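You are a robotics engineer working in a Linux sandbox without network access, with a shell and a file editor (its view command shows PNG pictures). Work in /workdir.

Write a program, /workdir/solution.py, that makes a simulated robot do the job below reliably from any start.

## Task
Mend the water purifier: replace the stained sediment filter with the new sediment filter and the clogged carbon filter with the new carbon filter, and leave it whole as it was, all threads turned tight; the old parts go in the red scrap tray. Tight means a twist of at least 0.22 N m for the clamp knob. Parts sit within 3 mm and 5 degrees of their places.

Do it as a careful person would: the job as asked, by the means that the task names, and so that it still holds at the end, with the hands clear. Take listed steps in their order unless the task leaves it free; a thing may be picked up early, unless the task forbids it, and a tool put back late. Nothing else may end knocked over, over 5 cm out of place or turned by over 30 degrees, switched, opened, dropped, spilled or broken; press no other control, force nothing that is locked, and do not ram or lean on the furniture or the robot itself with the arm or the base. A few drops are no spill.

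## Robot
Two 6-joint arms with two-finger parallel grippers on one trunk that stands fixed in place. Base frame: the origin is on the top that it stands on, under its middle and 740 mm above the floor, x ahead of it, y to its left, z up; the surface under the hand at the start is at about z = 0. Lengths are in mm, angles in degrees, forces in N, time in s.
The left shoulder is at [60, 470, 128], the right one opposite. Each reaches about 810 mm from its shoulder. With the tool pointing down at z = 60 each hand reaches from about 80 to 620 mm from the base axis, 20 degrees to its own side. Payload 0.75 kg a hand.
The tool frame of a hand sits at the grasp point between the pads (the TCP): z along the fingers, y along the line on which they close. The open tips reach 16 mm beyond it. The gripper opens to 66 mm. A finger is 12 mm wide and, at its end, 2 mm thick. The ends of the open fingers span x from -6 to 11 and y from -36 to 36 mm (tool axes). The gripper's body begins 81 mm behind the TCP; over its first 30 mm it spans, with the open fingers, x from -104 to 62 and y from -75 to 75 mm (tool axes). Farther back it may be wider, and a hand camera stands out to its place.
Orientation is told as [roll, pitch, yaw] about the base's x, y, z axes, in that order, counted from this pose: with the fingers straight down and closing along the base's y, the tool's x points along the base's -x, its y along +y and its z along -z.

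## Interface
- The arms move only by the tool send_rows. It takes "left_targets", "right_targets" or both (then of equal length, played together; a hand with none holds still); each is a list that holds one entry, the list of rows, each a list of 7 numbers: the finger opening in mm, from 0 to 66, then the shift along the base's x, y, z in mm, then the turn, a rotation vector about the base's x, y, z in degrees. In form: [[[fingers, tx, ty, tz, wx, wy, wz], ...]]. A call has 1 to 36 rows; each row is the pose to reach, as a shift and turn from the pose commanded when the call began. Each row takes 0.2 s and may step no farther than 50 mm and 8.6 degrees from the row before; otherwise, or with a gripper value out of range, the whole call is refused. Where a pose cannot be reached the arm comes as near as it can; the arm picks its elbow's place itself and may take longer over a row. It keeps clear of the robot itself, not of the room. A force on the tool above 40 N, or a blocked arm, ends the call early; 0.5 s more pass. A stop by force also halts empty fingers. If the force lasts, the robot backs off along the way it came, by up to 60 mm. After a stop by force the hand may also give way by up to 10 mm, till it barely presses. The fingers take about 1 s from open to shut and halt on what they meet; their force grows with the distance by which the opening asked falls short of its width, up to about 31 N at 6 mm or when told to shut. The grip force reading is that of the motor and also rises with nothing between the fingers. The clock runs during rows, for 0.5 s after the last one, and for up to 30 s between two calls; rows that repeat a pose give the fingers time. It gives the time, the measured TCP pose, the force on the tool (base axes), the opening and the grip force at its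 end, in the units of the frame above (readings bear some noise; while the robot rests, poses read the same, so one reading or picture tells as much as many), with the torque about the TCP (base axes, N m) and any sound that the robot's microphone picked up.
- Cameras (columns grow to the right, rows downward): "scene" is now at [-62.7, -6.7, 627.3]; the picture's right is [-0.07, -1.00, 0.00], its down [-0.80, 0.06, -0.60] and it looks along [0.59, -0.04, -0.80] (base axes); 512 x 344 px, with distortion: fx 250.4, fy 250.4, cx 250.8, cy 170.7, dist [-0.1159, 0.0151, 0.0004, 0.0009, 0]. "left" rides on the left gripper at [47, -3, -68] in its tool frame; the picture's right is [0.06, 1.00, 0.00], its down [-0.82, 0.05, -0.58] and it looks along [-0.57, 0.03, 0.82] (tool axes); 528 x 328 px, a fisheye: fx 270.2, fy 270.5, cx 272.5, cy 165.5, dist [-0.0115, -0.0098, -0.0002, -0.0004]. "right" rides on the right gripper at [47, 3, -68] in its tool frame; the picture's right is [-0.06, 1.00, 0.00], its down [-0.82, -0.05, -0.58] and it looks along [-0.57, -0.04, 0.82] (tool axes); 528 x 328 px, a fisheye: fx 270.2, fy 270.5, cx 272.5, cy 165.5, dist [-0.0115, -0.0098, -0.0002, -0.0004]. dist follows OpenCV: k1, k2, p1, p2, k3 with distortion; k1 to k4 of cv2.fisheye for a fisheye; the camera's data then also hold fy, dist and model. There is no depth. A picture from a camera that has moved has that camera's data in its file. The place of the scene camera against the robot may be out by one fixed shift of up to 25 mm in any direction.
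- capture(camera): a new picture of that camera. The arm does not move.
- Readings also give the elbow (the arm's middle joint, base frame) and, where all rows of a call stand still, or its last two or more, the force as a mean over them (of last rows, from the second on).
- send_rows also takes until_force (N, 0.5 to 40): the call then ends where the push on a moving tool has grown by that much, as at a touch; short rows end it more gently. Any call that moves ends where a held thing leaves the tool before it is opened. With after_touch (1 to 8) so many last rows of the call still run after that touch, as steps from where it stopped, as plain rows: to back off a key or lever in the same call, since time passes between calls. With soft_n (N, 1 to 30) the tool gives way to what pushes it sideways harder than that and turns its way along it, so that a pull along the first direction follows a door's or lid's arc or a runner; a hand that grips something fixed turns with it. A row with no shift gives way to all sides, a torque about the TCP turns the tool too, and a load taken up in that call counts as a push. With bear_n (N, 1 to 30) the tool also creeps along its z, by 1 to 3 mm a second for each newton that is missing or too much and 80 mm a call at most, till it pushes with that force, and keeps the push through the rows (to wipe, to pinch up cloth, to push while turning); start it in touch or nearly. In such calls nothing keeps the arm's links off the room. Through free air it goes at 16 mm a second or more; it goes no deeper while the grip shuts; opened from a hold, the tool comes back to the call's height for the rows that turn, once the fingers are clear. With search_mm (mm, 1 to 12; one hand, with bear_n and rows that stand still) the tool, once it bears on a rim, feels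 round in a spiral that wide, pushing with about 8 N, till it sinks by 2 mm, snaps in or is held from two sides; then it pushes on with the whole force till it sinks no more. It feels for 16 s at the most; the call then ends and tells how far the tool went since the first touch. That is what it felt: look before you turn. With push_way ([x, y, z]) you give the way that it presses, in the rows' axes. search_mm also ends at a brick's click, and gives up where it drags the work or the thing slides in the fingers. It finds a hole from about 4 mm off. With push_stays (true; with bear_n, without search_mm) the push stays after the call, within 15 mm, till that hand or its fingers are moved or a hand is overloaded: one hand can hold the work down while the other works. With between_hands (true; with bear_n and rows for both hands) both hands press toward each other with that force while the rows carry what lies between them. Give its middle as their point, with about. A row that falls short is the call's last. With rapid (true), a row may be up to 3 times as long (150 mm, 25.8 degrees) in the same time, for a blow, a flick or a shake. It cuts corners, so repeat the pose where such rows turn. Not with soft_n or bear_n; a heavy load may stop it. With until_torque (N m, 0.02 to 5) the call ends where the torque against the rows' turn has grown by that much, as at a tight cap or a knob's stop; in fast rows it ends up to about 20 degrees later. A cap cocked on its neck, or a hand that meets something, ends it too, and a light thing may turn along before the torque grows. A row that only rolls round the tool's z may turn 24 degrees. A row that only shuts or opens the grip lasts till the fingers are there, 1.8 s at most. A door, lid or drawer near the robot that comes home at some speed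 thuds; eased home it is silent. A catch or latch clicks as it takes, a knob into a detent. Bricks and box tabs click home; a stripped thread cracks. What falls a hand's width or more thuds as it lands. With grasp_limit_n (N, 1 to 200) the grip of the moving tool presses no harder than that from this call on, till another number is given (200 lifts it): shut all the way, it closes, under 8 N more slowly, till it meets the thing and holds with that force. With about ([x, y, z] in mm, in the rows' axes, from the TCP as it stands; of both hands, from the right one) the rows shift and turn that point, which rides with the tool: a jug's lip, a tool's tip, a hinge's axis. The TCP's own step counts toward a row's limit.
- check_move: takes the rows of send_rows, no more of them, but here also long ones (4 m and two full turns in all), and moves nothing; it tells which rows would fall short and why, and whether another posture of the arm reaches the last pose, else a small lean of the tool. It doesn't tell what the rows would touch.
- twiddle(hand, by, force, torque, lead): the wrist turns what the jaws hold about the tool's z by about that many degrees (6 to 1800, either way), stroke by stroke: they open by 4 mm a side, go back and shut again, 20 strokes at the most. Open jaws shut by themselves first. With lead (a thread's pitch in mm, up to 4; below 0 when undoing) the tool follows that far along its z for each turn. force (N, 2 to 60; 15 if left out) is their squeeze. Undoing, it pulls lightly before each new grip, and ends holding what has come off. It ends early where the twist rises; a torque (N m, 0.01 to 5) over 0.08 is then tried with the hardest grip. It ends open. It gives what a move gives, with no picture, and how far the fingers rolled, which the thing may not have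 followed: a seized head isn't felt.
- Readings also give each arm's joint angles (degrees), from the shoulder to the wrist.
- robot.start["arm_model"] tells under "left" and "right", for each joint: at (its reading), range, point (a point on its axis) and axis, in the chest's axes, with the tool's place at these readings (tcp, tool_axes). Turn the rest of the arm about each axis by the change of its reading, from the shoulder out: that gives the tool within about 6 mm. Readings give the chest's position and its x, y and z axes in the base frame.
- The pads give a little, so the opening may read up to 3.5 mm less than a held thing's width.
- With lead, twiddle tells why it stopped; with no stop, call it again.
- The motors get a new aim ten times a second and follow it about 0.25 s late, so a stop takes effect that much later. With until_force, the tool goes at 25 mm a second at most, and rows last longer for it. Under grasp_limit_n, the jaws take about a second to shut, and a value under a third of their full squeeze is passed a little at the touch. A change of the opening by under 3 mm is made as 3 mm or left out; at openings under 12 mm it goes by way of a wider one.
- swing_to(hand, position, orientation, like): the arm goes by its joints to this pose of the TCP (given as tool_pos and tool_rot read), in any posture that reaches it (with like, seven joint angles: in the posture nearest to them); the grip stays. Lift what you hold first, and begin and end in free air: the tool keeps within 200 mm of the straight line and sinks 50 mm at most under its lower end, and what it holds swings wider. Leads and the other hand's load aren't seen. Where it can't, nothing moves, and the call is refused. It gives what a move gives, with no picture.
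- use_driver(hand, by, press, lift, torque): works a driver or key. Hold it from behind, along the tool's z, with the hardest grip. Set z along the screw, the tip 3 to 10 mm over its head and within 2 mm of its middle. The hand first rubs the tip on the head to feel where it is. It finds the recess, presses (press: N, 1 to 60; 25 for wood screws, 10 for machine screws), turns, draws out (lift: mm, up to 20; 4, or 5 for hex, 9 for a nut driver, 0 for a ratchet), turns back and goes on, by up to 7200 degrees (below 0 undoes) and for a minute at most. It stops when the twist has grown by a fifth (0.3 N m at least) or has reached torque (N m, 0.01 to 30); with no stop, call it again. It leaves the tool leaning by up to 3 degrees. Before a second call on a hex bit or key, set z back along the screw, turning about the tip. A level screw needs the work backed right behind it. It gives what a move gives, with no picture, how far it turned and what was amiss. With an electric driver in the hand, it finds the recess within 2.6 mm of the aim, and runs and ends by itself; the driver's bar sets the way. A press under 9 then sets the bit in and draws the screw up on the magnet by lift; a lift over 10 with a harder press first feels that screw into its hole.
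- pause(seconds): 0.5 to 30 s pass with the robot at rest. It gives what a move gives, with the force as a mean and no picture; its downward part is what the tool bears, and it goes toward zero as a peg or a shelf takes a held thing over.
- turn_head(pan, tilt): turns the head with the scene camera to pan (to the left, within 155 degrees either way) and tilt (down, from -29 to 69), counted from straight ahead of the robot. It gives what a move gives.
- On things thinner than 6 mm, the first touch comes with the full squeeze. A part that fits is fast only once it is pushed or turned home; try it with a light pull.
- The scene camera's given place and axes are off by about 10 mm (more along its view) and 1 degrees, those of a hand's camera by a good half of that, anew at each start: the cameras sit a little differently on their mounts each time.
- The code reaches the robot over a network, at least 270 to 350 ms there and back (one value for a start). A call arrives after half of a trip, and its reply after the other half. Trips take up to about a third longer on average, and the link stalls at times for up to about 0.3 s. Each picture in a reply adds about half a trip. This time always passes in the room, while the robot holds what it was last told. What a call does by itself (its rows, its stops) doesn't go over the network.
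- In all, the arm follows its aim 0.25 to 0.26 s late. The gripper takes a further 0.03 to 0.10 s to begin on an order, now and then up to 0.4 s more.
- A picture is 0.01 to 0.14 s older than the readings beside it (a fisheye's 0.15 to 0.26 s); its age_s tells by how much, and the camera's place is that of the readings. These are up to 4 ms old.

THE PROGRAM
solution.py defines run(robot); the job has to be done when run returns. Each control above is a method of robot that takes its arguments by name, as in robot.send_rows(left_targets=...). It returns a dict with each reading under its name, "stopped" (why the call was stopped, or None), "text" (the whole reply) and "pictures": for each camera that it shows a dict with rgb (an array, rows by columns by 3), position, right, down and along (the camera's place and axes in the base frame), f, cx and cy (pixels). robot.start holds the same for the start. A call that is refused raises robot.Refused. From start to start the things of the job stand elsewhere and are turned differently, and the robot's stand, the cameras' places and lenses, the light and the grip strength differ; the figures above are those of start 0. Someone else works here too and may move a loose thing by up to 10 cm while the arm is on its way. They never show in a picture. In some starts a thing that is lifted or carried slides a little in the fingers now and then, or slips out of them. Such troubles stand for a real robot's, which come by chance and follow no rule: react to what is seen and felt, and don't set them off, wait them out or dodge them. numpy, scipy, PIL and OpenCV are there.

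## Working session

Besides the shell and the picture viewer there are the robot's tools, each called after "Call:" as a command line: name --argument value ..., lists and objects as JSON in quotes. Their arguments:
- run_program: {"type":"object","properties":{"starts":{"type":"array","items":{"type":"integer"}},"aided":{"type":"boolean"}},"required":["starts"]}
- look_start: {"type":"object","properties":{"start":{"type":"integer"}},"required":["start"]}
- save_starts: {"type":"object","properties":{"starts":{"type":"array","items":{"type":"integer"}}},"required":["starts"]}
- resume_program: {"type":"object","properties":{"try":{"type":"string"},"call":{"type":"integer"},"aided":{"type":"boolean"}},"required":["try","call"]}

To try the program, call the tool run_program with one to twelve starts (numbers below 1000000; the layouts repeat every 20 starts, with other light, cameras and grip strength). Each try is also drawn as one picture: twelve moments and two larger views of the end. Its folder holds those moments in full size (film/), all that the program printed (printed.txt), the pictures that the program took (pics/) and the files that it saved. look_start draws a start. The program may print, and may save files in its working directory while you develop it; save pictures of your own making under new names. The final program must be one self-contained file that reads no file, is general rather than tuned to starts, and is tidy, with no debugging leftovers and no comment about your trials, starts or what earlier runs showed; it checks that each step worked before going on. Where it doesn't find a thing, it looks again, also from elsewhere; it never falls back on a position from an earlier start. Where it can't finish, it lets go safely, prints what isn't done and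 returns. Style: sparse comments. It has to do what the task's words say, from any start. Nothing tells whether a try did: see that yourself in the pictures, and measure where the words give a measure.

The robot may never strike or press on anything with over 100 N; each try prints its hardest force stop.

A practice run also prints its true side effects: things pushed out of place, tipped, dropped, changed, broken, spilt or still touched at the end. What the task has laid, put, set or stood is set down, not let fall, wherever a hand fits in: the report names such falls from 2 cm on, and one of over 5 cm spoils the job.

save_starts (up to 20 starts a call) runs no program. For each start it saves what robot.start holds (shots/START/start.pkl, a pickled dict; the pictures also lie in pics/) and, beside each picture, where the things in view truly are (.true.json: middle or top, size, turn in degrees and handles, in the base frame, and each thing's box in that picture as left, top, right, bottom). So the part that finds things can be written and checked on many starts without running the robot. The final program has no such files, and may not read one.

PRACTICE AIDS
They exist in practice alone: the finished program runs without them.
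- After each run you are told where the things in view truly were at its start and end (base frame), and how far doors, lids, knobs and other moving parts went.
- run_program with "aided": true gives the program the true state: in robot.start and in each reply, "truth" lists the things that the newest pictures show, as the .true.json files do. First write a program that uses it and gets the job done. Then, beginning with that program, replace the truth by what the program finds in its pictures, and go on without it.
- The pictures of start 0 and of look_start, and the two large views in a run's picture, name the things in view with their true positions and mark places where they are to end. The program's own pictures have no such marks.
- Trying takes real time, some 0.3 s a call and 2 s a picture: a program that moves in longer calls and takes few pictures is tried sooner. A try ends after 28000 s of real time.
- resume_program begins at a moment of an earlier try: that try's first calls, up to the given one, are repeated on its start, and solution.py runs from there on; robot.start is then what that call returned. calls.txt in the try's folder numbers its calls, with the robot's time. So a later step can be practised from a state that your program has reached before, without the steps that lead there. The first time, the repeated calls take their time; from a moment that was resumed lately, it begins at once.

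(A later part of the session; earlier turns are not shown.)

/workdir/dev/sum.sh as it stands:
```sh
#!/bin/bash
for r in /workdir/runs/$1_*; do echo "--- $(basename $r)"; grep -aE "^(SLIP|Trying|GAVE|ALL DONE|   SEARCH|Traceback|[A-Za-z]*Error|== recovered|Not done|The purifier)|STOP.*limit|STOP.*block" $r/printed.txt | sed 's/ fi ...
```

```bash
cd /workdir; dev/sum.sh 074; grep -h CHECK runs/074_*/printed.txt | sed 's/  */ /g'
```

```text
--- 074_start76
SLIP 33 cover at [19. -226.5 31.2] t=83 stopped in row 4 (right hand): the held thing left the tool; w 0.0
 SEARCH #40 44s cover [20.6 -210.3 41.3] lean 2 puricove[12, -218, 39]y-74t0
== recovered 65, t=181
Trying to put the cover back: the cover sits askew.
 SEARCH #467 39s cover [339.1 68. 160. ] lean 1 puricove[349, 77, 164]y-101t0
== recovered 491, t=1337
Trying to put the cover back: the cover sits askew.
 SEARCH #534 38s cover [339.2 74.4 159.4] lean 1 puricove[349, 78, 164]y-101t0
== recovered 559, t=1537
Trying to put the cover back: the cover sits askew.
 SEARCH #594 32s cover [345. 72.2 159.1] lean 6 puricove[348, 77, 164]y-101t0
== recovered 621, t=1716
ALL DONE
--- 074_start79
ALL DONE
--- 074_start80
ALL DONE
--- 074_start81
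ALL DONE
--- 074_start82
ALL DONE
--- 074_start83
ALL DONE
--- 074_start84
SLIP 403 cover at [15.1 -36.4 24.5] t=1072 stopped in row 9 (right hand): the held thing left the tool; w 0.0
 SEARCH #411 34s cover [26. -150.9 38.5] lean 0 puricove[25, -155, 39]y-81t0
== recovered 437, t=1179
ALL DONE
 CHECK #315 filter head [ 0.4 0.5 1.5 -1.1 -0.4 -1.4] filthead[349, 77, 136]y-101t0
 CHECK #463 cover [ 1.4 3.7 0.3 3. -0.9 0.7] puricove[349, 77, 164]y-101t0
 CHECK #530 cover [ 2.1 4.6 -0.6 2.6 -1.4 0.5] puricove[349, 78, 164]y-101t0
 CHECK #590 cover [ 3.7 2.7 -1.7 2.2 -1.6 -0.6] puricove[348, 77, 164]y-101t0
 CHECK #652 cover [ 2.1 1.2 0.4 1.6 -1.4 -1. ] puricove[349, 77, 164]y-11t0
 CHECK #281 filter head [ 0. -0.8 1.7 -0.1 -0.5 1.4] filthead[331, -52, 136]y-84t0
 CHECK #394 cover [ 2.4 -1.6 -2.1 -1.1 -1.6 0.5] puricove[331, -52, 164]y-84t0
 CHECK #278 filter head [ 0.4 0.4 0.8 -0.1 -0.4 0.9] filthead[264, -93, 136]y-131t0
 CHECK #404 cover [ 0.8 0.2 -0.8 0.5 -0.8 0.8] puricove[263, -93, 164]y-131t0
 CHECK #261 filter head [ 0.3 -0.6 1. 0. -0.4 1.6] filthead[242, -6, 136]y-47t0
 CHECK #365 cover [ 0.4 -0.6 -1. -0.7 -0.6 0.4] puricove[242, -6, 164]y-48t0
 CHECK #320 filter head [ 0.6 0.3 1.7 0.7 -0.4 0.6] filthead[230, -72, 136]y-39t0
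 CHECK #479 cover [-0.7 -0.3 0.7 0.6 -0.8 0.1] puricove[228, -72, 164]y-39t0
 CHECK #316 filter head [-0.1 -0.6 1.1 0.1 -0.2 0.2] filthead[356, 22, 136]y-137t0
 CHECK #429 cover [ 1.6 -0.9 -0.6 -1.1 -1.6 -0.8] puricove[356, 22, 164]y-138t0
 CHECK #300 filter head [ 0.4 0.3 0.1 -0.1 -0.8 -0.1] filthead[285, 84, 136]y-82t0
 CHECK #491 cover [ 0.2 0.5 1.5 0.5 -1.2 -0.3] puricove[285, 84, 164]y-82t0
```

```bash
cd /workdir && ls dev old runs | head -150 && wc -l dev/p*.py
```

```text
dev:
a1.py
a10.py
a11.py
a12.py
a13.py
a14.py
a15.py
a16.py
a17.py
a2.py
a3.py
a4.py
a5.py
a6.py
a7.py
a8.py
a9.py
b1.py
b2.py
b3.py
b4.py
b5.py
b6.py
b7.py
calls.py
cam.py
dbg.py
e1.py
e10.py
e11.py
e12.py
e13.py
e14.py
e15.py
e16.py
e17.py
e18.py
e19.py
e2.py
e20.py
e21.py
e22.py
e23.py
e24.py
e25.py
e26.py
e27.py
e3.py
e4.py
e5.py
e6.py
e7.py
e8.py
e9.py
f1.py
final.sh
g1.py
g10.py
g2.py
g3.py
g4.py
g5.py
g6.py
g7.py
g8.py
g9.py
h1.py
h1b.py
h2.py
h3.py
h4.py
h5.py
h6.py
h7.py
h8.py
h9.py
i0.py
i1.py
k1.py
k2.py
k3.py
k4.py
k5.py
k6.py
k7.py
lay.py
lib0.py
off.py
ov.py
p0_head.py
p1_geom.py
p2_pic.py
p3_fit.py
p4_parts.py
p5_hand.py
p6_a_search.py
p6_job.py
p7_steps.py
pr.sh
rehunt.py
search.py
sub.py
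sum.sh
tools.py
tr.py
tr2.py
trace.py
trace_set.pkl
zoom.py

old:
c2
c3
c5
c6
c7
c8
c9
dbg.py
p0_head.py
p1_geom.py
p2_pic.py
p3_fit.py
p4_parts.py
p5_hand.py
p5_hand_a.py
p6_job_a.py

runs:
002_start1
003_start0
004_start0
005_start6
006_start6
007_start6
008_start0
008_start6
009_start1
010_start0
011_start1
012_start14
013_start14
014_start14
015_start14
016_start14
016_start16
016_start2
016_start5
017_start16
   17 dev/p0_head.py
  117 dev/p1_geom.py
  141 dev/p2_pic.py
  356 dev/p3_fit.py
  117 dev/p4_parts.py
  247 dev/p5_hand.py
   80 dev/p6_a_search.py
  395 dev/p6_job.py
  378 dev/p7_steps.py
 1848 total
```

```bash
cd /workdir && cat dev/p7_steps.py
```

```text
# ---------------------------------------------------------------- the job

class Job(Table):
    def __init__(self, robot):
        super().__init__(robot)
        self.cover = Thing('cover', COVER, 68, 34, 62, (0, 90, 115, 140, 164, 180), under_grip((70.5, 0, 24), 7, 60, 44))
        self.knob = Thing('clamp knob', KNOB, 9, 34, 30, (0, 90, 180), under_grip((0, 0, 13), 34, 13, 40))
        self.head = Thing('filter head', HEAD, 22, 40, 66, (0, 166, 180), under_grip((38, 38, 4), 55, 10, 24))
        self.old = {'sediment': Thing('stained sediment filter', filter_model('brown'), 78, 44, 32),
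                    'carbon': Thing('clogged carbon filter', filter_model('soot'), 78, 44, 32)}
        self.new = {'sediment': Thing('new sediment filter', filter_model('white'), 78, 44, 32),
                    'carbon': Thing('new carbon filter', filter_model('blue'), 78, 44, 32)}
        self.scrap = Thing('scrap tray', tray_model('red', 30))
        self.spares = Thing('spares tray', tray_model('purple', 13))
        self.seats = {self.head: pose(HEAD_SEAT), self.knob: pose(KNOB_SEAT), self.cover: pose(COVER_SEAT)}
        self.purifier.parts = dict(self.seats)
        self.seats.update({filters[kind]: pose(SOCKETS[kind]) for filters in (self.old, self.new) for kind in filters})
        self.standing += [self.scrap, self.spares, *self.new.values()]
        self.surveyed = self.oriented = self.tight = False

    def survey(self):
        """Find everything. What a hand's camera shows of the purifier corrects the scene camera's place."""
        purifier = self.purifier
        self.clear()
        for hand in self.hands.values():
            hand.calibrate()
        self.find(purifier, 480)
        self.near, self.far = sorted(self.hands.values(), key=lambda hand: norm(purifier.pose[:3, 3] - SHOULDER[hand.name]))
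        self.sight(self.near, purifier)
        self.clear()
        seen = self.spot(self.scene(), copy.copy(purifier), 70, 40)
        if seen is None or norm((purifier.pose - seen)[:3, 3] + self.scene_shift) > 55:
            raise Trouble('the cameras disagree about the purifier')
        self.scene_shift += (purifier.pose - seen)[:3, 3]
        for thing in (self.scrap, self.spares):
            self.find(thing, 480)
        for thing in self.new.values():
            thing.pose = shifted(self.spares.pose, Z * 4)
            self.find(thing)
        self.head.pose = self.free_places(self.head, [self.near])[0][0]
        self.reserved, self.surveyed = [self.head], True

    def remove_cover(self):
        self.put_aside(self.far, self.cover)

    def at_knob(self, hand, spin):
        """The tool pose round the knob, finger tips just over the head, with the wrist rolled by spin."""
        point = apply(self.purifier.pose, (KNOB_SEAT + self.purifier.parts[self.knob][:3, 3]) / 2 + Z * self.knob.contact)
        yaw = bearing(hand.name, point)
        return pose(point, pointing(yaw, hand.tilt_for(point + Z * 10, yaw))) @ pose(-Z * PAD[2], rot(Z * spin))

    def knob_height(self, hand):
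        """Measure the knob's lift off its seat, against the head."""
        picture, seat = hand.picture(), self.purifier.parts[self.knob]
        if not any(hand.look(self.purifier, *search, picture) for search in ((6, 4, 2), (18, 8, 12))):
            raise Trouble('the clamp knob cannot be made out')
        camera = hand.mount @ inv(hand.pose)
        guesses = [camera @ self.purifier.pose @ seat @ pose(Z * dz) for dz in (0, -2.5, 2.5)]
        T = max((refine(picture, KNOB.edges, G, G, [1, 1, 5, 0.1, 0.1, 0.01]) for G in guesses), key=lambda fit: fit[1])[0]
        return (inv(camera @ self.purifier.pose) @ T)[2, 3] - KNOB_SEAT[2]

    def take_knob(self, hand, spin):
        """Roll the open hand to spin and shut it on the knob. Gives the knob's lift off its seat."""
        hand.roll(hand.pose, spin - hand.spin)
        for _ in range(6):
            height = self.knob_height(hand)
            if (np.abs(difference(self.at_knob(hand, spin), hand.pose)[:3]) > [1.8, 1.8, 4.8]).any():
                hand.settle(self.at_knob(hand, spin), 1.1, 3, step=6)
                continue
            hand.fingers(0)
            if abs(hand.width - self.knob.top.width) < 3:
                hand.grasp = inv(hand.pose) @ self.pose_of(self.knob)
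                return height
            hand.fingers(52)
            hand.go(shifted(hand.pose, Z * 4))
        raise Trouble('the fingers do not close on the clamp knob')

    def reach_knob(self, hand):
        self.sight(hand, self.purifier)
        point = apply(self.pose_of(self.knob), Z * self.knob.contact)
        yaw = bearing(hand.name, point)
        hold = inv(self.pose_of(self.knob)) @ holding(point, yaw, hand.tilt_for(point + Z * 45, yaw))
        self.close_in(hand, self.knob, self.knob.top, hold)

    def unscrew(self):
        hand, parts = self.near, self.purifier.parts
        self.reach_knob(hand)
        for _ in range(14):
            height = (self.take_knob(hand, SWEEP / 2) + parts[self.knob][2, 3] - KNOB_SEAT[2]) / 2
            off = height > THREAD - 1 and self.comes_off(hand)
            if not off:
                hand.roll(hand.pose, -SWEEP, STROKE)
                parts[self.knob] = pose(KNOB_SEAT + Z * min(height + STROKE, THREAD))
                off = height + STROKE > THREAD - 0.5 and self.comes_off(hand)
            if off:
                hand.roll(hand.pose, -hand.spin)
                return self.park(hand)
            hand.fingers(52)
        raise Trouble('the clamp knob does not come off')

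    def comes_off(self, hand):
        """Pull lightly at the knob, and lift it off if it follows."""
        start, seat, hand.held = hand.pose, self.purifier.parts.pop(self.knob), self.knob
        hand.send([start] * 11, bear_n=2, push_way=[0, 0, 1])
        picture = hand.picture()
        hand.inspect(picture)
        hand.look(self.purifier, 8, 14, 4, picture)
        gap = (hand.pose @ hand.grasp)[2, 3] - KNOB_SEAT[2]
        if gap > THREAD + 4:
            self.lift(hand, max(34 - gap, 1))
            return True
        hand.go(start, 3)
        hand.held, self.purifier.parts[self.knob] = None, seat
        return False

    def remove_head(self):
        self.reserved = []
        self.put_aside(self.near, self.head)

    def orient(self):
        """Tell by the filters' colours which way round the open purifier stands."""
        hand, purifier = self.near, self.purifier
        purifier.own, purifier.parts = OPEN_BODY, {old: self.seats[old] for old in self.old.values()}
        hand.recall(purifier)
        hand.travel(hand.viewpoint(apply(purifier.pose, Z * 126), 200), self.headroom(hand))
        picture, camera = hand.picture(), hand.mount @ inv(hand.pose)
        turns = [pose(R=rot(Z * yaw)) for yaw in (0, 90, 180, 270)]
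        fits = [locate(picture, purifier.model, camera, purifier.pose @ turn, 20, 8, 5, 4) for turn in turns]
        turn = turns[np.argmax([fit.share + fit.tint for fit in fits])]
        purifier.pose, purifier.views = purifier.pose @ turn, {}
        for part in (self.head, self.cover):
            self.seats[part] = inv(turn) @ self.seats[part]
        if not hand.look(purifier, 20, 8, 5, picture):
            raise Trouble('the open purifier cannot be made out')
        self.oriented = True

    def scrap_place(self, hand):
        """A corner of the scrap tray: the farthest one, or the one opposite what is already in it."""
        corners = [self.scrap.pose @ pose((x, y, 4)) for x in (-28, 28) for y in (-28, 28)]
        shunned = [self.pose_of(part)[:3, 3] for part in self.scrap.parts] or [SHOULDER[hand.name]]
        return max(corners, key=lambda corner: min(norm(corner[:3, 3] - at) for at in shunned))

    def discard(self, old):
        hand = self.best_hand(old, self.scrap.pose @ pose(Z * 4))
        self.fetch(hand, old, self.scrap_place(hand))
        hand.recall(self.scrap)
        for _ in range(3):
            place = self.scrap.pose @ pose(Z * 59)
            place = shifted(place, -(rot(Z * bearing(hand.name, place[:3, 3])) @ X) * 65)
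            self.carry(hand, place @ self.facing(hand, place) @ inv(hand.grasp))
            if hand.look(self.scrap, 55, 0, 8):
                place = self.scrap_place(hand)
                self.set_down(hand, place @ self.facing(hand, place))
                self.standing.remove(old)
                self.scrap.parts[old] = inv(self.scrap.pose) @ old.pose
                return
            self.find(self.scrap)
        raise Trouble('the scrap tray cannot be made out')

    def toward(self, hand, seat):
        """A function that gives the tool pose which holds the load some way off its seat."""
        hand.recall(self.purifier)
        turn = self.facing(hand, self.purifier.pose @ seat)
        return lambda by: self.purifier.pose @ shifted(seat, by) @ turn @ inv(hand.grasp)

    def line_up(self, hand, at, height):
        """Hold the load at a height over its seat, measuring both."""
        for _ in range(4):
            hand.settle(at(Z * height), 0.8, 2, step=12)
            picture = hand.picture()
            hand.inspect(picture)
            if not hand.look(self.purifier, 8, 5, 3, picture):
                raise Trouble('the purifier cannot be made out')
            if norm((at(Z * height) - hand.pose)[:2, 3]) < 1.2:
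                break

    def insert(self, new):
        purifier, seat = self.purifier, self.seats[new]
        hand = self.best_hand(new, purifier.pose @ seat)
        self.fetch(hand, new, purifier.pose @ seat)
        at = self.toward(hand, seat)
        self.carry(hand, at(seat[:3, 3] * [0.8, 0.8, 0] + Z * 34))
        if not hand.look(purifier, 25, 10, 6):
            raise Trouble('the purifier is not where it was seen')
        for _ in range(3):
            self.line_up(hand, at, 24)
            if self.sink(hand, purifier.pose @ seat, 12):
                purifier.parts[new] = seat
                hand.release()
                hand.look(purifier)
                return
        raise Trouble(f'the {new.name} does not go into its socket')

    def behold(self):
        """Measure the purifier by the scene camera. Gives the camera's direction and the purifier's pose in its frame."""
        self.clear()
        self.face(heading(self.purifier.pose[:2, 3] + [60, 0]), 55)
        picture = self.scene()
        seen = self.spot(picture, copy.copy(self.purifier), 40, 15)
        if seen is None:
            raise Trouble('the purifier is not where it was seen')
        return self.gaze, inv(picture.pose) @ seen

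    def trace(self, view, part, guess, spread, hand=None):
        """Fit the head or the cover to the scene camera's picture. The poses are in the purifier's frame."""
        gaze, camera = view
        self.face(*gaze)
        picture = self.scene()
        if hand:
            hide_hull(picture, apply(camera @ guess @ inv(hand.grasp), jaws(hand.width)))
        guess, edges = camera @ guess, (COVER_OUTLINE if part is self.cover else part.own).edges
        fits = [refine(picture, edges, T, guess, spread, (4, 3, 2, 2)) for _, T in slide(picture, edges, guess, max(spread[0], 6) + 2, 4)]
        T, share, _ = max(fits, key=lambda fit: fit[1] - norm((fit[0] - guess)[:3, 3]) / 150)
        if share < 0.45:
            raise Trouble(f'the {part.name} cannot be made out over the purifier')
        return inv(camera) @ T

    def guide(self, hand, view, error=12):
        """Place the purifier under a load that hides it from the hand's camera."""
        guess = inv(self.purifier.pose) @ hand.pose @ hand.grasp
        seen = self.trace(view, hand.held, guess, [error, error, 0.8 if hand.held is self.cover else 0.1, 0.01, 0.01, 4], hand)
        hand.adopt(self.purifier, hand.grasp @ inv(seen))

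    def work_in(self, hand, at, rim):
        """Lower the load past the rim of its seat, circling and twisting a little so that it finds the way in."""
        heights = np.interp(range(36), [0, 11], [(hand.pose - at(Z * 0))[2, 3], rim - 10])
        sizes = np.sin(np.interp(range(36), [6, 35], [0, np.pi]))
        path = [at(Z * height + rot(Z * 40 * i) @ X * 4.5 * size) @ hand.grasp @ pose(R=rot(Z * 3 * size * np.sin(1.1 * i))) @ inv(hand.grasp)
                for i, (height, size) in enumerate(zip(heights, sizes))]
        hand.send(hand.shaken(path, np.interp(range(36), [29, 34], [0.7, 0])))

    def fit(self, hand, part, heights, rim):
        """Bring the head or the cover down onto the purifier, guided by the scene camera."""
        purifier, seat = self.purifier, self.seats[part]
        view = self.behold()
        self.fetch(hand, part, shifted(purifier.pose @ seat, Z * 52))
        hand.inspect()
        at = self.toward(hand, seat)
        self.carry(hand, at(Z * 68))
        for _ in range(4):
            hand.inspect()
            self.guide(hand, view)
            for height in heights:
                for _ in range(3):
                    hand.settle(at(Z * height), 0.8, 2, step=8)
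                    self.guide(hand, view, 6)
                    off = difference(at(Z * height) @ hand.grasp, hand.pose @ hand.grasp)
                    if norm(off[:2]) < 1.8 and norm(off[3:]) < 1.5:
                        break
            self.work_in(hand, at, rim)
            if self.sink(hand, purifier.pose @ seat, rim) if part is self.head else self.bear(hand, purifier.pose @ seat, 5) < 2.8:
                part.pose, part.astray = purifier.pose @ seat, True
                hand.release()
                self.clear()
                play = 1 if part is self.head else 8
                off = difference(seat, self.trace(view, part, seat, [play, play, 4, 3, 3, 4]))
                if norm(off[:2]) > 4.5 or abs(off[2]) > 3 or norm(off[3:]) > 2.6:
                    raise Trouble(f'the {part.name} sits askew')
                purifier.parts[part], part.astray = seat, False
                return
            hand.go(at(Z * 60), 7)
        raise Trouble(f'the {part.name} does not go on')

    def fit_head(self):
        self.fit(self.near, self.head, [52], 40)
        self.purifier.own, self.purifier.parts = CLOSED_BODY, {self.head: self.purifier.parts[self.head]}

    def fit_cover(self):
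        goal = shifted(self.purifier.pose @ self.seats[self.cover], Z * 52)
        cost = lambda hand: min(self.choose(hand, self.cover, goal)[0], self.hold_costs(hand, self.cover, goal).min() + RELAY)
        self.fit(min(self.hands.values(), key=cost), self.cover, [52, 20], 7)

    def fit_knob(self):
        hand, purifier, seat = self.near, self.purifier, pose(KNOB_SEAT + Z * THREAD)
        self.fetch(hand, self.knob, purifier.pose @ seat)
        hand.inspect()
        at = self.toward(hand, seat)
        self.carry(hand, at(Z * 30))
        if not hand.look(purifier, 25, 10, 6):
            raise Trouble('the purifier is not where it was seen')
        self.line_up(hand, at, 15)
        if not self.sink(hand, purifier.pose @ seat, 6.5):
            raise Trouble('the clamp knob does not go onto its rod')
        hand.held, purifier.parts[self.knob] = None, seat
        hand.fingers(52)

    def tighten(self):
        """Screw the knob down, then turn it on in small steps until its twist is well past tight."""
        hand, parts = self.near, self.purifier.parts
        if norm((hand.pose - self.at_knob(hand, 0))[:3, 3]) > 15:
            self.reach_knob(hand)
        twist = lambda: -hand.read('torque') @ hand.pose[:3, 2]
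        running = [0.1]
        for _ in range(14):
            height = (self.take_knob(hand, -SWEEP / 2) + parts[self.knob][2, 3] - KNOB_SEAT[2]) / 2
            stopped = hand.roll(hand.pose, SWEEP, rate=20 if height > 2 else 12, bear_n=2, push_way=[0, 0, -1], until_torque=0.15)['stopped']
            height -= PITCH * (SWEEP / 2 + hand.spin) / 360
            parts[self.knob] = pose(KNOB_SEAT + Z * max(height, 0))
            if not stopped:
                running.append(twist())
            while stopped and height < 2 and hand.spin < SWEEP / 2:
                if twist() > np.median(running) + TWIST:
                    self.tight = True
                    break
                hand.roll(hand.pose, 7)
            hand.fingers(52)
            if self.tight:
                self.lift(hand, 40)
                hand.roll(hand.pose, -hand.spin)
                hand.grip = None
                return
        raise Trouble('the clamp knob does not get tight')

    def steps(self):
        """The steps in their order: what each is to achieve, how it is done, and whether that is so now."""
        fitted = lambda part: part in self.purifier.parts
        aside = lambda part: part in self.standing
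        yield 'find the parts', self.survey, lambda: self.surveyed
        yield 'take the cover off', self.remove_cover, lambda: aside(self.cover)
        yield 'unscrew the clamp knob', self.unscrew, lambda: aside(self.knob)
        yield 'take the filter head off', self.remove_head, lambda: aside(self.head)
        yield 'find the old filters', self.orient, lambda: self.oriented
        for old, new in zip(self.old.values(), self.new.values()):
            yield f'scrap the {old.name}', functools.partial(self.discard, old), lambda old=old: old in self.scrap.parts
            yield f'fit the {new.name}', functools.partial(self.insert, new), functools.partial(fitted, new)
        yield 'put the filter head back', self.fit_head, lambda: fitted(self.head)
        yield 'put the clamp knob back', self.fit_knob, lambda: fitted(self.knob)
        yield 'tighten the clamp knob', self.tighten, lambda: self.tight
        yield 'put the cover back', self.fit_cover, lambda: fitted(self.cover)

    def recover(self):
        """After a mishap: free the hands, stand up what has fallen, and measure the purifier anew."""
        self.free_hands()
        for thing in filter(lambda thing: thing.astray, self.seats):
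            self.search(thing)
            if thing is self.knob and lean_of(thing.pose) < 25 and norm((thing.pose - self.purifier.pose)[:3, 3] - KNOB_SEAT) < 22:
                self.purifier.parts[thing], thing.astray = pose(KNOB_SEAT + Z * THREAD), False  # back on its thread
            else:
                self.rescue(thing)
        if self.head in self.standing and not self.oriented:
            self.purifier.own, self.purifier.parts = STRIPPED_BODY, {}
        if self.surveyed:
            self.sight(self.near, self.purifier)

    def attempt(self, what, step, done):
        """Try a step a few times, mending what went wrong in between. Tells whether it worked."""
        for number in range(6):
            try:
                if number:
                    self.recover()
                if not done():
                    if self.surveyed and not any(hand.grip for hand in self.hands.values()):
                        self.before = self.overview()
                    step()
                return True
            except Exception as trouble:
                print(f'Trying to {what}: {trouble}.')
        return False

    def leave(self):
        for _ in range(3):
            try:
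                return self.free_hands()
            except Exception as trouble:
                print(f'Trying to free the hands: {trouble}.')

    def work(self):
        steps = list(self.steps())
        while steps and self.attempt(*steps[0]):
            steps.pop(0)
        self.leave()
        print('Not done: ' + '; '.join(what for what, *_ in steps) + '.' if steps else 'The purifier is mended.')


def run(robot):
    Job(robot).work()
```

```bash
cd /workdir && cat dev/p6_job.py dev/p6_a_search.py
```

```text
# ---------------------------------------------------------------- the table

class Table:
    """What stands where, and how the hands move things about."""

    def __init__(self, robot):
        self.robot = robot
        readings = dict(robot.start)
        self.hands = {name: Hand(robot, name, readings) for name in SHOULDER}
        self.purifier = Thing('purifier', CLOSED_BODY)
        self.standing, self.reserved, self.seats = [self.purifier], [], {}
        self.scene_shift, self.gaze, self.before = np.zeros(3), (0, 0), None

    # ------------------------------------------------------------ finding things

    def scene(self):
        picture = Picture(self.robot.capture(camera='scene')['pictures']['scene'])
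        picture.pose = shifted(picture.pose, self.scene_shift)
        return picture

    def face(self, pan, tilt):
        if norm(np.subtract(self.gaze, (pan, tilt))) > 0.1:
            self.robot.turn_head(pan=float(pan), tilt=float(tilt))
            self.gaze = pan, tilt

    def spot(self, picture, thing, radius, lift=0):
        """Search the scene camera's picture for a thing. Gives its pose, or None."""
        T, share, tint = locate(picture, thing.model, inv(picture.pose), thing.pose, radius, lift, 180, 1)
        if share < 0.45 or tint < 0.4:
            return None
        T, eye = picture.pose @ T, picture.pose[:3, 3]
        top = apply(T, Z * thing.model.height)
        level = eye + (top - eye) * (thing.pose[2, 3] + thing.model.height - eye[2]) / (top[2] - eye[2])
        turn = wrap(yaw_of(T) - yaw_of(thing.pose), thing.model.period or 1)
        thing.pose = upright(*level[:2], thing.pose[2, 3], yaw_of(thing.pose) + turn)
        thing.views = {}
        return T

    def find(self, thing, radius=130):
        """Look for a thing with the scene camera, from several directions if need be."""
        self.clear()
        pan = np.clip(heading(thing.pose[:2, 3] + [60, 0]), -70, 70)
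        for turn, reach in ((None, radius), ((pan, 62), radius), ((pan / 2, 50), 480), ((35, 62), 480), ((-35, 62), 480)):
            if turn:
                self.face(*turn)
            if self.spot(self.scene(), thing, reach) is not None:
                return
        thing.astray = thing in self.seats
        raise Trouble(f'the {thing.name} is not to be seen')

    def view(self, hand, point, distance):
        """Bring a hand's camera over a point; farther off, if something is in the way."""
        self.clear(hand)
        while self.room(apply(hand.viewpoint(point, distance), hull(66))) < self.leeway:
            distance += 15
        hand.opening = 66
        hand.travel(hand.viewpoint(point, distance), self.headroom(hand))

    def sight(self, hand, thing):
        """Go and look at a thing from some way off; find it anew if it is not there."""
        hand.recall(self.purifier if thing.astray else thing)
        for distance in (190, 230, 160, 190):
            expected = thing.summit
            self.view(hand, expected, distance + 0.8 * thing.own.radius * thing.astray)
            found = hand.look(thing, 55, 15, 8)
            if found and norm(thing.summit - expected) < 45:
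                return
            if not found and not thing.astray:
                self.find(thing)
        thing.astray = thing in self.seats
        thing.missed.append(thing.summit)
        raise Trouble(f'the {hand.name} hand cannot make out the {thing.name}')

    def nearest(self, point):
        return min(self.hands.values(), key=lambda hand: norm(point - SHOULDER[hand.name]))

    def overview(self):
        self.clear()
        self.face(0, 62)
        return self.scene()

    def search(self, thing):
        """Find a stray thing, however it lies. Look where the scene has changed, where it was lost and behind the purifier."""
        self.forget(thing)
        search, lost, purifier = Search(self, thing), thing.summit, self.purifier.pose[:3, 3]
        picture = self.overview()
        for view in (picture.changes(self.before or picture), picture):
            search.add(view, inv(picture.pose), lost, 460, 0)
        lost[2] = max(top * (gap < 1) for gap, top in self.gaps(lost)) + 30
        behind = purifier + 125 * unit((purifier - picture.pose[:3, 3]) * [1, 1, 0])
        visited = []
        for _ in range(6):
            first, *others = (thing.own.summit(lead.pose) for lead in search.leads)
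            sure = search.leads[0].worth > 1.2 or search.leads[0].support - search.leads[0].doubt > 0.3
            points = [first] if sure else [first, lost, behind, *others]
            points = [point for point in points if all(norm(point - other) > 55 for other in visited)]
            if not points:
                break
            visited.append(points[0])
            hand = self.nearest(points[0])
            hand.recall(self.purifier)
            self.view(hand, points[0], 180 + thing.own.radius)
            search.add(hand.picture(), hand.mount @ inv(hand.pose), points[0], 80, 22)
        leads = [lead for lead in search.leads if lead.support > 0 and lead.worth > 0.15]
        if not leads:
            raise Trouble(f'the {thing.name} is not to be found')
        T = search.way_up(leads[0].pose)
        thing.pose = shifted(T, Z * thing.own.sunk(T))

    # ------------------------------------------------------------ room

    @property
    def leeway(self):
        """How far to keep off the known things; a stray one may lie on them."""
        return 75 if any(thing.astray for thing in self.seats) else 25

    def headroom(self, hand):
        """The TCP's height at which the hand and its load pass over everything."""
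        return (hand.grasp[2, 3] if hand.held else 16) + self.purifier.model.height + self.leeway

    def clear(self, but=None):
        for hand in self.hands.values():
            rest = np.array([250, hand.side * 400, 300])
            if hand is not but and norm(hand.pose[:3, 3] - rest) > 40:
                R = rot(-Z * bearing(hand.name, hand.pose[:3, 3])) @ hand.pose[:3, :3] if hand.held else DOWN
                hand.travel(pose(rest, rot(Z * bearing(hand.name, rest)) @ R), self.headroom(hand))

    def gaps(self, points, but=None, solid=False):
        """For each solid on the table, the points' level distances from it and the height of its top."""
        for thing in self.standing:
            shapes = [(thing.pose, shape) for shape in thing.own.shapes if thing is not but]
            shapes += [(thing.pose @ at, shape) for part, at in thing.parts.items() if part is not but for shape in part.own.shapes]
            for T, shape in shapes:
                if shape.solid or not solid:
                    yield np.maximum(shape.gap(apply(inv(T), points)), 0), T[2, 3] + shape.z1

    def room(self, points, but=None):
        return np.min([np.hypot(gap, np.maximum(points[..., 2] - top, 0)).min(-1) for gap, top in self.gaps(points, but)], 0)

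    def costs(self, hand, thing, tools):
        """How awkward it is to hold a thing in each of these tool poses. Over AWKWARD it cannot be done."""
        outside = hull(thing.top.opening)
        points = outside @ tools[:, :3, :3].transpose(0, 2, 1) + tools[:, None, :3, 3]
        room = np.minimum(self.room(points, thing), off_robot(points))
        angles = np.array([joints(hand.name, T) for T in tools])
        spin = np.abs([spin_of(hand.name, T) for T in tools])
        lean = np.degrees(np.arccos(np.clip(-tools[:, 2, 2], -1, 1)))
        faults = [5 * (3 - room), 3 * (np.minimum(0.15 * norm(outside - PAD, axis=1), 12) - points[..., 2]).max(1),
                  np.maximum(JOINT_RANGE[0] - angles, angles - JOINT_RANGE[1]).max(1), lean - 55, (spin - 75) / 20,
                  [SLACK - slack(hand.name, shifted(T, Z * 30)) for T in tools]]
        return np.maximum(20 - room, 0) + 0.08 * spin + 0.4 * lean + 3 * np.maximum(faults, 0).sum(0)

    def hold_costs(self, hand, thing, place, grip=None):
        tools = place @ (grip or thing.top).holds
        return self.costs(hand, thing, tools.reshape(-1, 4, 4)).reshape(tools.shape[:2])

    def turn_costs(self, thing):
        """A round thing may be set down turned by any of TURNS; a square one by quarters, but rather not."""
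        return np.where(YAWS % 90, np.inf, 6 * (YAWS > 0)) if thing.own.period else 0 * YAWS

    def choose(self, hand, thing, goal):
        """The best way to take a thing, as (cost, grip, tool pose in its frame): as it has fallen, or so as to suit a goal."""
        grip = thing.fallen if goal is None else thing.top
        costs = self.hold_costs(hand, thing, self.pose_of(thing), grip)
        if goal is not None:
            there = self.hold_costs(hand, thing, goal)
            there = np.min([np.roll(there, -i, 0) + cost for i, cost in enumerate(self.turn_costs(thing))], 0)
            costs = 0.85 * np.maximum(costs, there) + 0.15 * np.minimum(costs, there)
        return costs.min(), grip, grip.holds[np.unravel_index(costs.argmin(), costs.shape)]

    def facing(self, hand, place):
        """The turn with which the held thing is best brought to a place."""
        return TURNS[np.argmin(self.costs(hand, hand.held, place @ TURNS @ inv(hand.grasp)) + self.turn_costs(hand.held))]

    def best_hand(self, thing, place):
        return min(self.hands.values(), key=lambda hand: self.hold_costs(hand, thing, place).min())

    def free_places(self, thing, hands):
        """Places on the table near the robot and in reach of these hands, and their merits; the roomiest first."""
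        ways = circle(1, 0, 36)[:, :2]
        outlines = [apply(other.pose, other.own.corners) for other in self.standing + self.reserved if other is not thing]
        outlines += [shape.corners() for shape in ROBOT]
        bounds = [(outline[:, :2] @ ways.T).max(0) for outline in outlines]
        places = np.array([(x, y) for x in range(20, 360, 10) for y in range(-400, 401, 10)], float)
        reach = np.array([norm(places - SHOULDER[hand.name][:2], axis=1) for hand in hands])
        strain = np.interp(reach, [120, 240, 560, 610, 900], [120, 0, 0, 12, 600]).sum(0) + 0.03 * places[:, 0]
        if len(set(hands)) > 1:
            strain += np.maximum(150 - norm(places, axis=1), 0)
        spans = [(apply(turn, thing.own.shapes[0].corners())[:, :2] @ ways.T).min(0) for turn in TURNS]
        room = np.array([np.min([(places @ ways.T + span - bound).max(1) for bound in bounds], 0) for span in spans])
        merits = np.minimum(room, (45 if thing.own.period else 60) + room / 10) - strain - 1000 * (room < 10)
        if room.max() < 10:
            raise Trouble(f'there is no room to put the {thing.name} down')
        ranks = np.unique(np.geomspace(1, 6000, 900).astype(int))
        turns, spots = np.unravel_index(np.argsort(-merits, None)[ranks], merits.shape)
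        return np.array([upright(*places[i], 0, YAWS[k]) for k, i in zip(turns, spots)]), merits[turns, spots]

    def carry(self, hand, target):
        """Take the load to a tool pose, low over the table but clear of all that stands on it."""
        start, outside = hand.pose, hand.outside
        shares = np.linspace(0, 1, 31)
        straight = np.array([between(hand.name, start, target, s) for s in shares])
        aside = unit(np.cross(Z, (target - start)[:3, 3]))
        routes = []
        for bulge in range(-180, 181, 30):
            way = straight.copy()
            way[:, :3, 3] = (way[:, :3, 3] + np.outer(np.sin(np.pi * shares), aside * bulge)) * [1, 1, 0]
            points = outside @ way[:, :3, :3].transpose(0, 2, 1) + way[:, None, :3, 3]
            ground = np.max([top * (gap < 20) for gap, top in self.gaps(points)], 0)
            floor = (ground + 20 - points[..., 2]).max(1)
            floor[[0, -1]] = np.maximum(floor[[0, -1]], [start[2, 3], target[2, 3]])
            run = np.cumsum([0, *norm(np.diff(way[:, :3, 3], axis=0), axis=1)])
            way[:, 2, 3] = (floor - 1.3 * np.abs(run[:, None] - run)).max(1)
            trespass = np.maximum(35 - off_robot(points), 0)
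            trespass += np.maximum(way[:, 0, 3] - max(start[0, 3], target[0, 3]) - 15, 0) + np.maximum(-way[:, 0, 3], 0)
            trespass += [max(SLACK / 2 - slack(hand.name, T), 0) / 4 for T in way]
            routes.append((run[-1] * (100 + (way[:, 2, 3] + points[..., 2].min(1)).mean()) / 100 + 2 * trespass.sum(), way))
        way = min(routes, key=lambda route: route[0])[1]
        hand.go(target, 30, via=[hand.reachable(T) for T in way])

    # ------------------------------------------------------------ taking and putting

    def host(self, thing):
        return next((other for other in self.standing if thing in other.parts), thing)

    def pose_of(self, thing):
        host = self.host(thing)
        return host.pose @ host.parts.get(thing, np.eye(4))

    def close_in(self, hand, thing, grip, hold):
        """Bring the open fingers round a thing, measuring on the way."""
        target = lambda: self.pose_of(thing) @ hold
        hand.grip, hand.opening = grip, grip.opening
        first = target() @ pose(-Z * (grip.over + 28))
        hand.go(first, 20, via=[hand.reachable(shifted(first, Z * np.clip(hand.pose[2, 3] - first[2, 3], 0, 60)))])
        for _ in range(4):
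            if not hand.look(self.host(thing), 18, 8, 5):
                raise Trouble(f'the {thing.name} is not where it was seen')
            if grip.width < 15:  # a wall leaves the fingers room enough, and cannot be measured from nearer
                return hand.settle(target(), 2, 2, step=10)
            above = target() @ pose(-Z * (grip.over + 15))
            if norm(difference(above, hand.pose)[:2]) < 2.5:
                break
            hand.settle(above, 1.5, 2)
        for _ in range(4):
            hand.settle(target(), 1.1, 3, step=8)
            if not hand.look(self.host(thing), 6, 4, 2):
                raise Trouble(f'the {thing.name} is not where it was seen')
            if norm((target() - hand.pose)[:2, 3]) < 2.4 and abs((target() - hand.pose)[2, 3]) < 4.4:
                return
        raise Trouble(f'the {hand.name} hand does not get to the {thing.name}')

    def seize(self, hand, thing, hold):
        hand.fingers(0)
        if abs(hand.width - hand.grip.width) > 4.5:
            raise Trouble(f'the fingers did not close on the {thing.name}')
        thing.pose = self.pose_of(thing)
        grasp = inv(hand.pose) @ thing.pose
        hand.held, hand.grasp = thing, shifted(grasp, -Y * apply(grasp @ hold, PAD)[1])
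        self.forget(thing)
        thing.missed = []

    def forget(self, thing):
        self.host(thing).parts.pop(thing, None)
        self.standing = [other for other in self.standing if other is not thing]
        thing.views = {}

    def lift(self, hand, by):
        hand.go(shifted(hand.pose, Z * by), 7)

    def set_down(self, hand, place):
        thing = hand.held
        self.carry(hand, shifted(place, Z * 30) @ inv(hand.grasp))
        hand.inspect()
        hand.go(shifted(place, Z * 16) @ inv(hand.grasp), 8)
        before, left = np.inf, self.bear(hand, place, 11)
        while before - left > 1.5 and left > -15:
            before, left = left, self.bear(hand, place, 6)
        if left > 15:
            raise Trouble(f'the {thing.name} does not come down')
        T = hand.pose @ hand.grasp
        hand.rise += place[2, 3] - T[2, 3]
        thing.pose, thing.astray = upright(*T[:2, 3], place[2, 3], yaw_of(T)), hand.grip is thing.fallen
        self.standing.append(thing)
        hand.release()
        hand.look(thing)

    def park(self, hand, *others):
        """Set the load down on a free place, where the other hands can reach it too."""
        places, merits = self.free_places(hand.held, [hand, *others])
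        places = places @ hand.held.own.stance(np.zeros(3), hand.grip.lean)
        self.set_down(hand, places[np.argmax(merits - self.costs(hand, hand.held, places @ inv(hand.grasp)))])

    def pick(self, hand, thing, goal):
        """Take a thing up in a way that suits the place where it is to go."""
        self.sight(hand, self.host(thing))
        cost, grip, hold = self.choose(hand, thing, goal)
        if cost > AWKWARD:
            raise Trouble(f'the {hand.name} hand has no way to take the {thing.name}')
        self.close_in(hand, thing, grip, hold)
        self.seize(hand, thing, hold)
        self.extract(hand)

    def extract(self, hand):
        """Lift the load clear of where it stands; a filter is also drawn out from among the others."""
        foot = (hand.pose @ hand.grasp - self.purifier.pose)[:3, 3]
        inside = norm(foot[:2]) < 70
        self.lift(hand, hand.held.depth if inside else 24)
        if inside and foot[2] < 70:
            hand.go(shifted(hand.pose, foot * [0.8, 0.8, 0]), 15)

    def put_aside(self, hand, thing, *others):
        self.pick(hand, thing, self.free_places(thing, [hand, *others])[0][0])
        self.park(hand, *others)

    def fetch(self, hand, thing, goal):
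        """Get a thing into a hand that is to bring it to the goal. If it stands badly for that, it is moved first."""
        other = self.best_hand(thing, self.pose_of(thing))
        apart = max(self.hold_costs(other, thing, self.pose_of(thing)).min(), self.hold_costs(hand, thing, goal).min())
        if self.choose(hand, thing, goal)[0] > min(apart + (RELAY if thing.own.period else 6), AWKWARD):
            self.put_aside(other, thing, hand)
        self.pick(hand, thing, goal)

    def bear(self, hand, seat, rows, force=3, stir=0.0, twist=0.0, **options):
        """Let the load sink onto what is under it, stirring and twisting it if asked. Gives its height over the seat."""
        start = hand.pose
        middle = (start @ hand.grasp)[:3, 3]
        path = []
        for i in range(rows):
            size = np.sin(np.pi * (i + 1) / rows)
            aside = rot(Z * 55 * i) @ X * stir * size
            path.append(shifted(turned(rot(Z * twist * size * np.sin(0.6 * i)), middle) @ start, aside))
        hand.send(path, bear_n=force, push_way=[0, 0, -1], **options)
        return (hand.pose @ hand.grasp)[2, 3] - seat[2, 3]

    def sink(self, hand, seat, rim):
        """Ease the load down into its seat. If it misses the way in, it stops rim above it. Tells whether it went home."""
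        left = (hand.pose @ hand.grasp)[2, 3] - seat[2, 3]
        left, searched = self.bear(hand, seat, min(int(left / 2.2) + 3, 30)), False
        for _ in range(5):
            if left < min(rim / 2, 4):
                return True
            before, left = left, self.bear(hand, seat, 20, 5, 2.5, 4 if left < 12 and hand.held.own.period else 0)
            if before - left < 1.5 and left > min(rim / 2, 4):
                if searched or left < rim - 4:
                    return False
                left, searched = self.bear(hand, seat, 3, 4, search_mm=6), True
                hand.send([hand.pose] * 6, soft_n=2)
        return False

    # ------------------------------------------------------------ mishaps

    def hand_over(self, giver):
        """Pass a thing that is held as it has fallen to the other hand, which takes it by its top. Gives that hand."""
        thing, taker = giver.held, self.hands[OTHER[giver.name]]
        if giver.grip is SIDE_GRIP:
            offer = pose(R=pointing(-90 * giver.side, 40))
        else:
            offer = pose(R=align(-Z, -giver.side * Y) @ DOWN)
            offer = pose(R=align((offer @ giver.grasp)[:3, 2], offer[:3, 2], 0.5)) @ offer
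        self.carry(giver, shifted(offer, MEETING - apply(offer @ giver.grasp, thing.own.middle)))
        thing.pose = giver.pose @ giver.grasp
        target = holding(apply(thing.pose, Z * thing.contact), heading(-thing.pose[:3, 2]), 66)
        hold = inv(thing.pose) @ target
        taker.recall(self.purifier)
        taker.go(target @ pose(-Z * 110))
        if not any(taker.look(thing, radius, 25, 15) for radius in (22, 55)):
            raise Trouble(f'the {taker.name} hand cannot make out the {thing.name}')
        self.close_in(taker, thing, thing.top, hold)
        self.seize(taker, thing, hold)
        giver.release()
        self.clear(taker)
        return taker

    def rescue(self, thing):
        """Stand a stray thing on a free place. A filter may stand on either end."""
        ends = thing.own.ends(thing.pose) if thing.fallen is SIDE_GRIP else [thing.pose]
        options = []
        for hand, thing.pose in itertools.product(self.hands.values(), ends):
            for goal in (self.free_places(thing, [hand])[0][0], None):
                options.append((self.choose(hand, thing, goal)[0], hand, thing.pose, goal))
        _, hand, thing.pose, goal = min(options, key=lambda option: option[0])
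        self.pick(hand, thing, goal)
        self.park(self.hand_over(hand) if goal is None else hand)

    def free_hands(self):
        """Draw the empty hands back, and put down what the others hold."""
        for hand in sorted(self.hands.values(), key=lambda hand: bool(hand.held)):
            if hand.held:
                self.extract(hand)
                self.park(hand)
            elif hand.grip:
                hand.release()
            self.clear(self.hands[OTHER[hand.name]])
# ---------------------------------------------------------------- stray things

class Lead(collections.namedtuple('Lead', 'pose credit support doubt')):
    """How a stray thing may lie. The credit sums all pictures; the support is that of the best close one."""

    @property
    def worth(self):
        return self.credit + self.support - self.doubt


class Search:
    def __init__(self, table, thing):
        self.table, self.thing, self.model, self.lost = table, thing, thing.model, thing.summit
        self.views, self.leads = [], []

    def masked(self, picture, camera):
        """The picture with only the tints of the bare table, and with only those of the purifier's top."""
        low, top = copy.copy(picture), copy.copy(picture)
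        hide_shapes(low, ROBOT_FEET, camera)
        for other in self.table.standing:
            hide_shapes(low, [shape for shape in other.model.shapes if shape.solid and shape.z1 > 10], camera @ other.pose)
        hide_shapes(top, [Box(2.8 * self.model.radius, 132, 132 + self.model.height)], camera @ self.table.purifier.pose)
        return [picture.altered(tints=np.where(shown, picture.tints, UNKNOWN)) for shown in (low.clear, ~top.clear)]

    def doubt(self, T):
        """Grows if the thing would lie inside a solid or the table, hang in the air, have gone far, or be where it was missed."""
        ground = lambda points: np.max([top * (gap == 0) for gap, top in self.table.gaps(points, solid=True)], 0)
        points, summit = apply(T, np.vstack([points for _, points in self.model.spots])), self.model.summit(T)
        buried = (points[:, 2] < ground(points) - 12) | (off_robot(points[:, None]) < -12)
        lowest = apply(T, self.model.corners)[:, 2].min()
        afloat = np.clip((max(lowest - ground(summit), 2 - lowest) - 20) / 25, 0, 1)
        missed = sum(norm(summit - place) < 45 for place in self.thing.missed)
        return buried.mean() + afloat + max(norm((summit - self.lost)[:2]) - 150, 0) / 1000 + missed / 2

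    def weigh(self, view, T, radius):
        camera, low, high = view
        if norm(apply(camera @ T, self.model.middle)) < self.model.radius + self.model.height / 2 + radius:
            return Lead(T, 0, 0, self.doubt(T))
        picture = high if apply(T, self.model.corners)[:, 2].min() > 90 else low
        if radius:
            T = sweep(coarse(picture, self.model, camera @ T), self.model, camera, T, radius, 0, 0, 1)[0][1]
        T, credit = appraise(picture, self.model, camera @ T)
        T = self.model.levelled(inv(camera) @ T)
        return Lead(T, credit, max(credit * picture.fisheye, 0), self.doubt(T))

    def guesses(self, view, place, radius, lift):
        """Rough poses that suit a view: on the table round a place, and on the purifier."""
        camera, low, high = view
        model, seat = self.model, (self.table.purifier.pose @ self.table.seats[self.thing])[:3, 3]
        grounds = [(low, place * [1, 1, 0], radius, lift, self.thing.leans)]
        if norm((seat - place)[:2]) < radius + 60:
            grounds.append((high if seat[2] > 90 else low, seat, 90, 20, (0, 15) if model.period else self.thing.leans))
        for picture, foot, radius, lift, leans in grounds:
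            for lean in leans:
                T, turn = model.stance(foot, lean), 90 if lean == 90 and not model.period else 180
                small = coarse(suited(picture, model, camera @ T), model, camera @ T, 18 if model.squat else 24)
                yield from (guess for _, guess in sweep(small, model, camera, T, radius, lift, turn, 3))

    def best(self, leads, count):
        """The best leads, but only a few for any one place."""
        kept = []
        for lead in sorted(leads, key=lambda lead: -lead.worth):
            if sum(norm(self.model.summit(lead.pose) - self.model.summit(other.pose)) < 45 for other in kept) < 4:
                kept.append(lead)
        return kept[:count]

    def add(self, picture, camera, place, radius, lift):
        view, leads = (camera, *self.masked(picture, camera)), []
        for old in self.leads:
            new = self.weigh(view, old.pose, 25)
            leads.append((new if new.credit - new.doubt > old.support - old.doubt else old)._replace(credit=old.credit + new.credit))
        for new in self.best([self.weigh(view, T, 0) for T in self.guesses(view, place, radius, lift)], 7):
            leads.append(new._replace(credit=new.credit + sum(self.weigh(other, new.pose, 25).credit for other in self.views)))
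        self.views.append(view)
        self.leads = self.best(leads, 12)

    def way_up(self, T):
        """A round thing looks much the same from both ends, and its plain top fits even where the sole is up."""
        credit = lambda end: max(self.weigh(view, end, 25).credit for view in self.views[2:]) - 0.06 * end[2, 2]
        return T if self.model.period else max(self.model.ends(T), key=credit)
```

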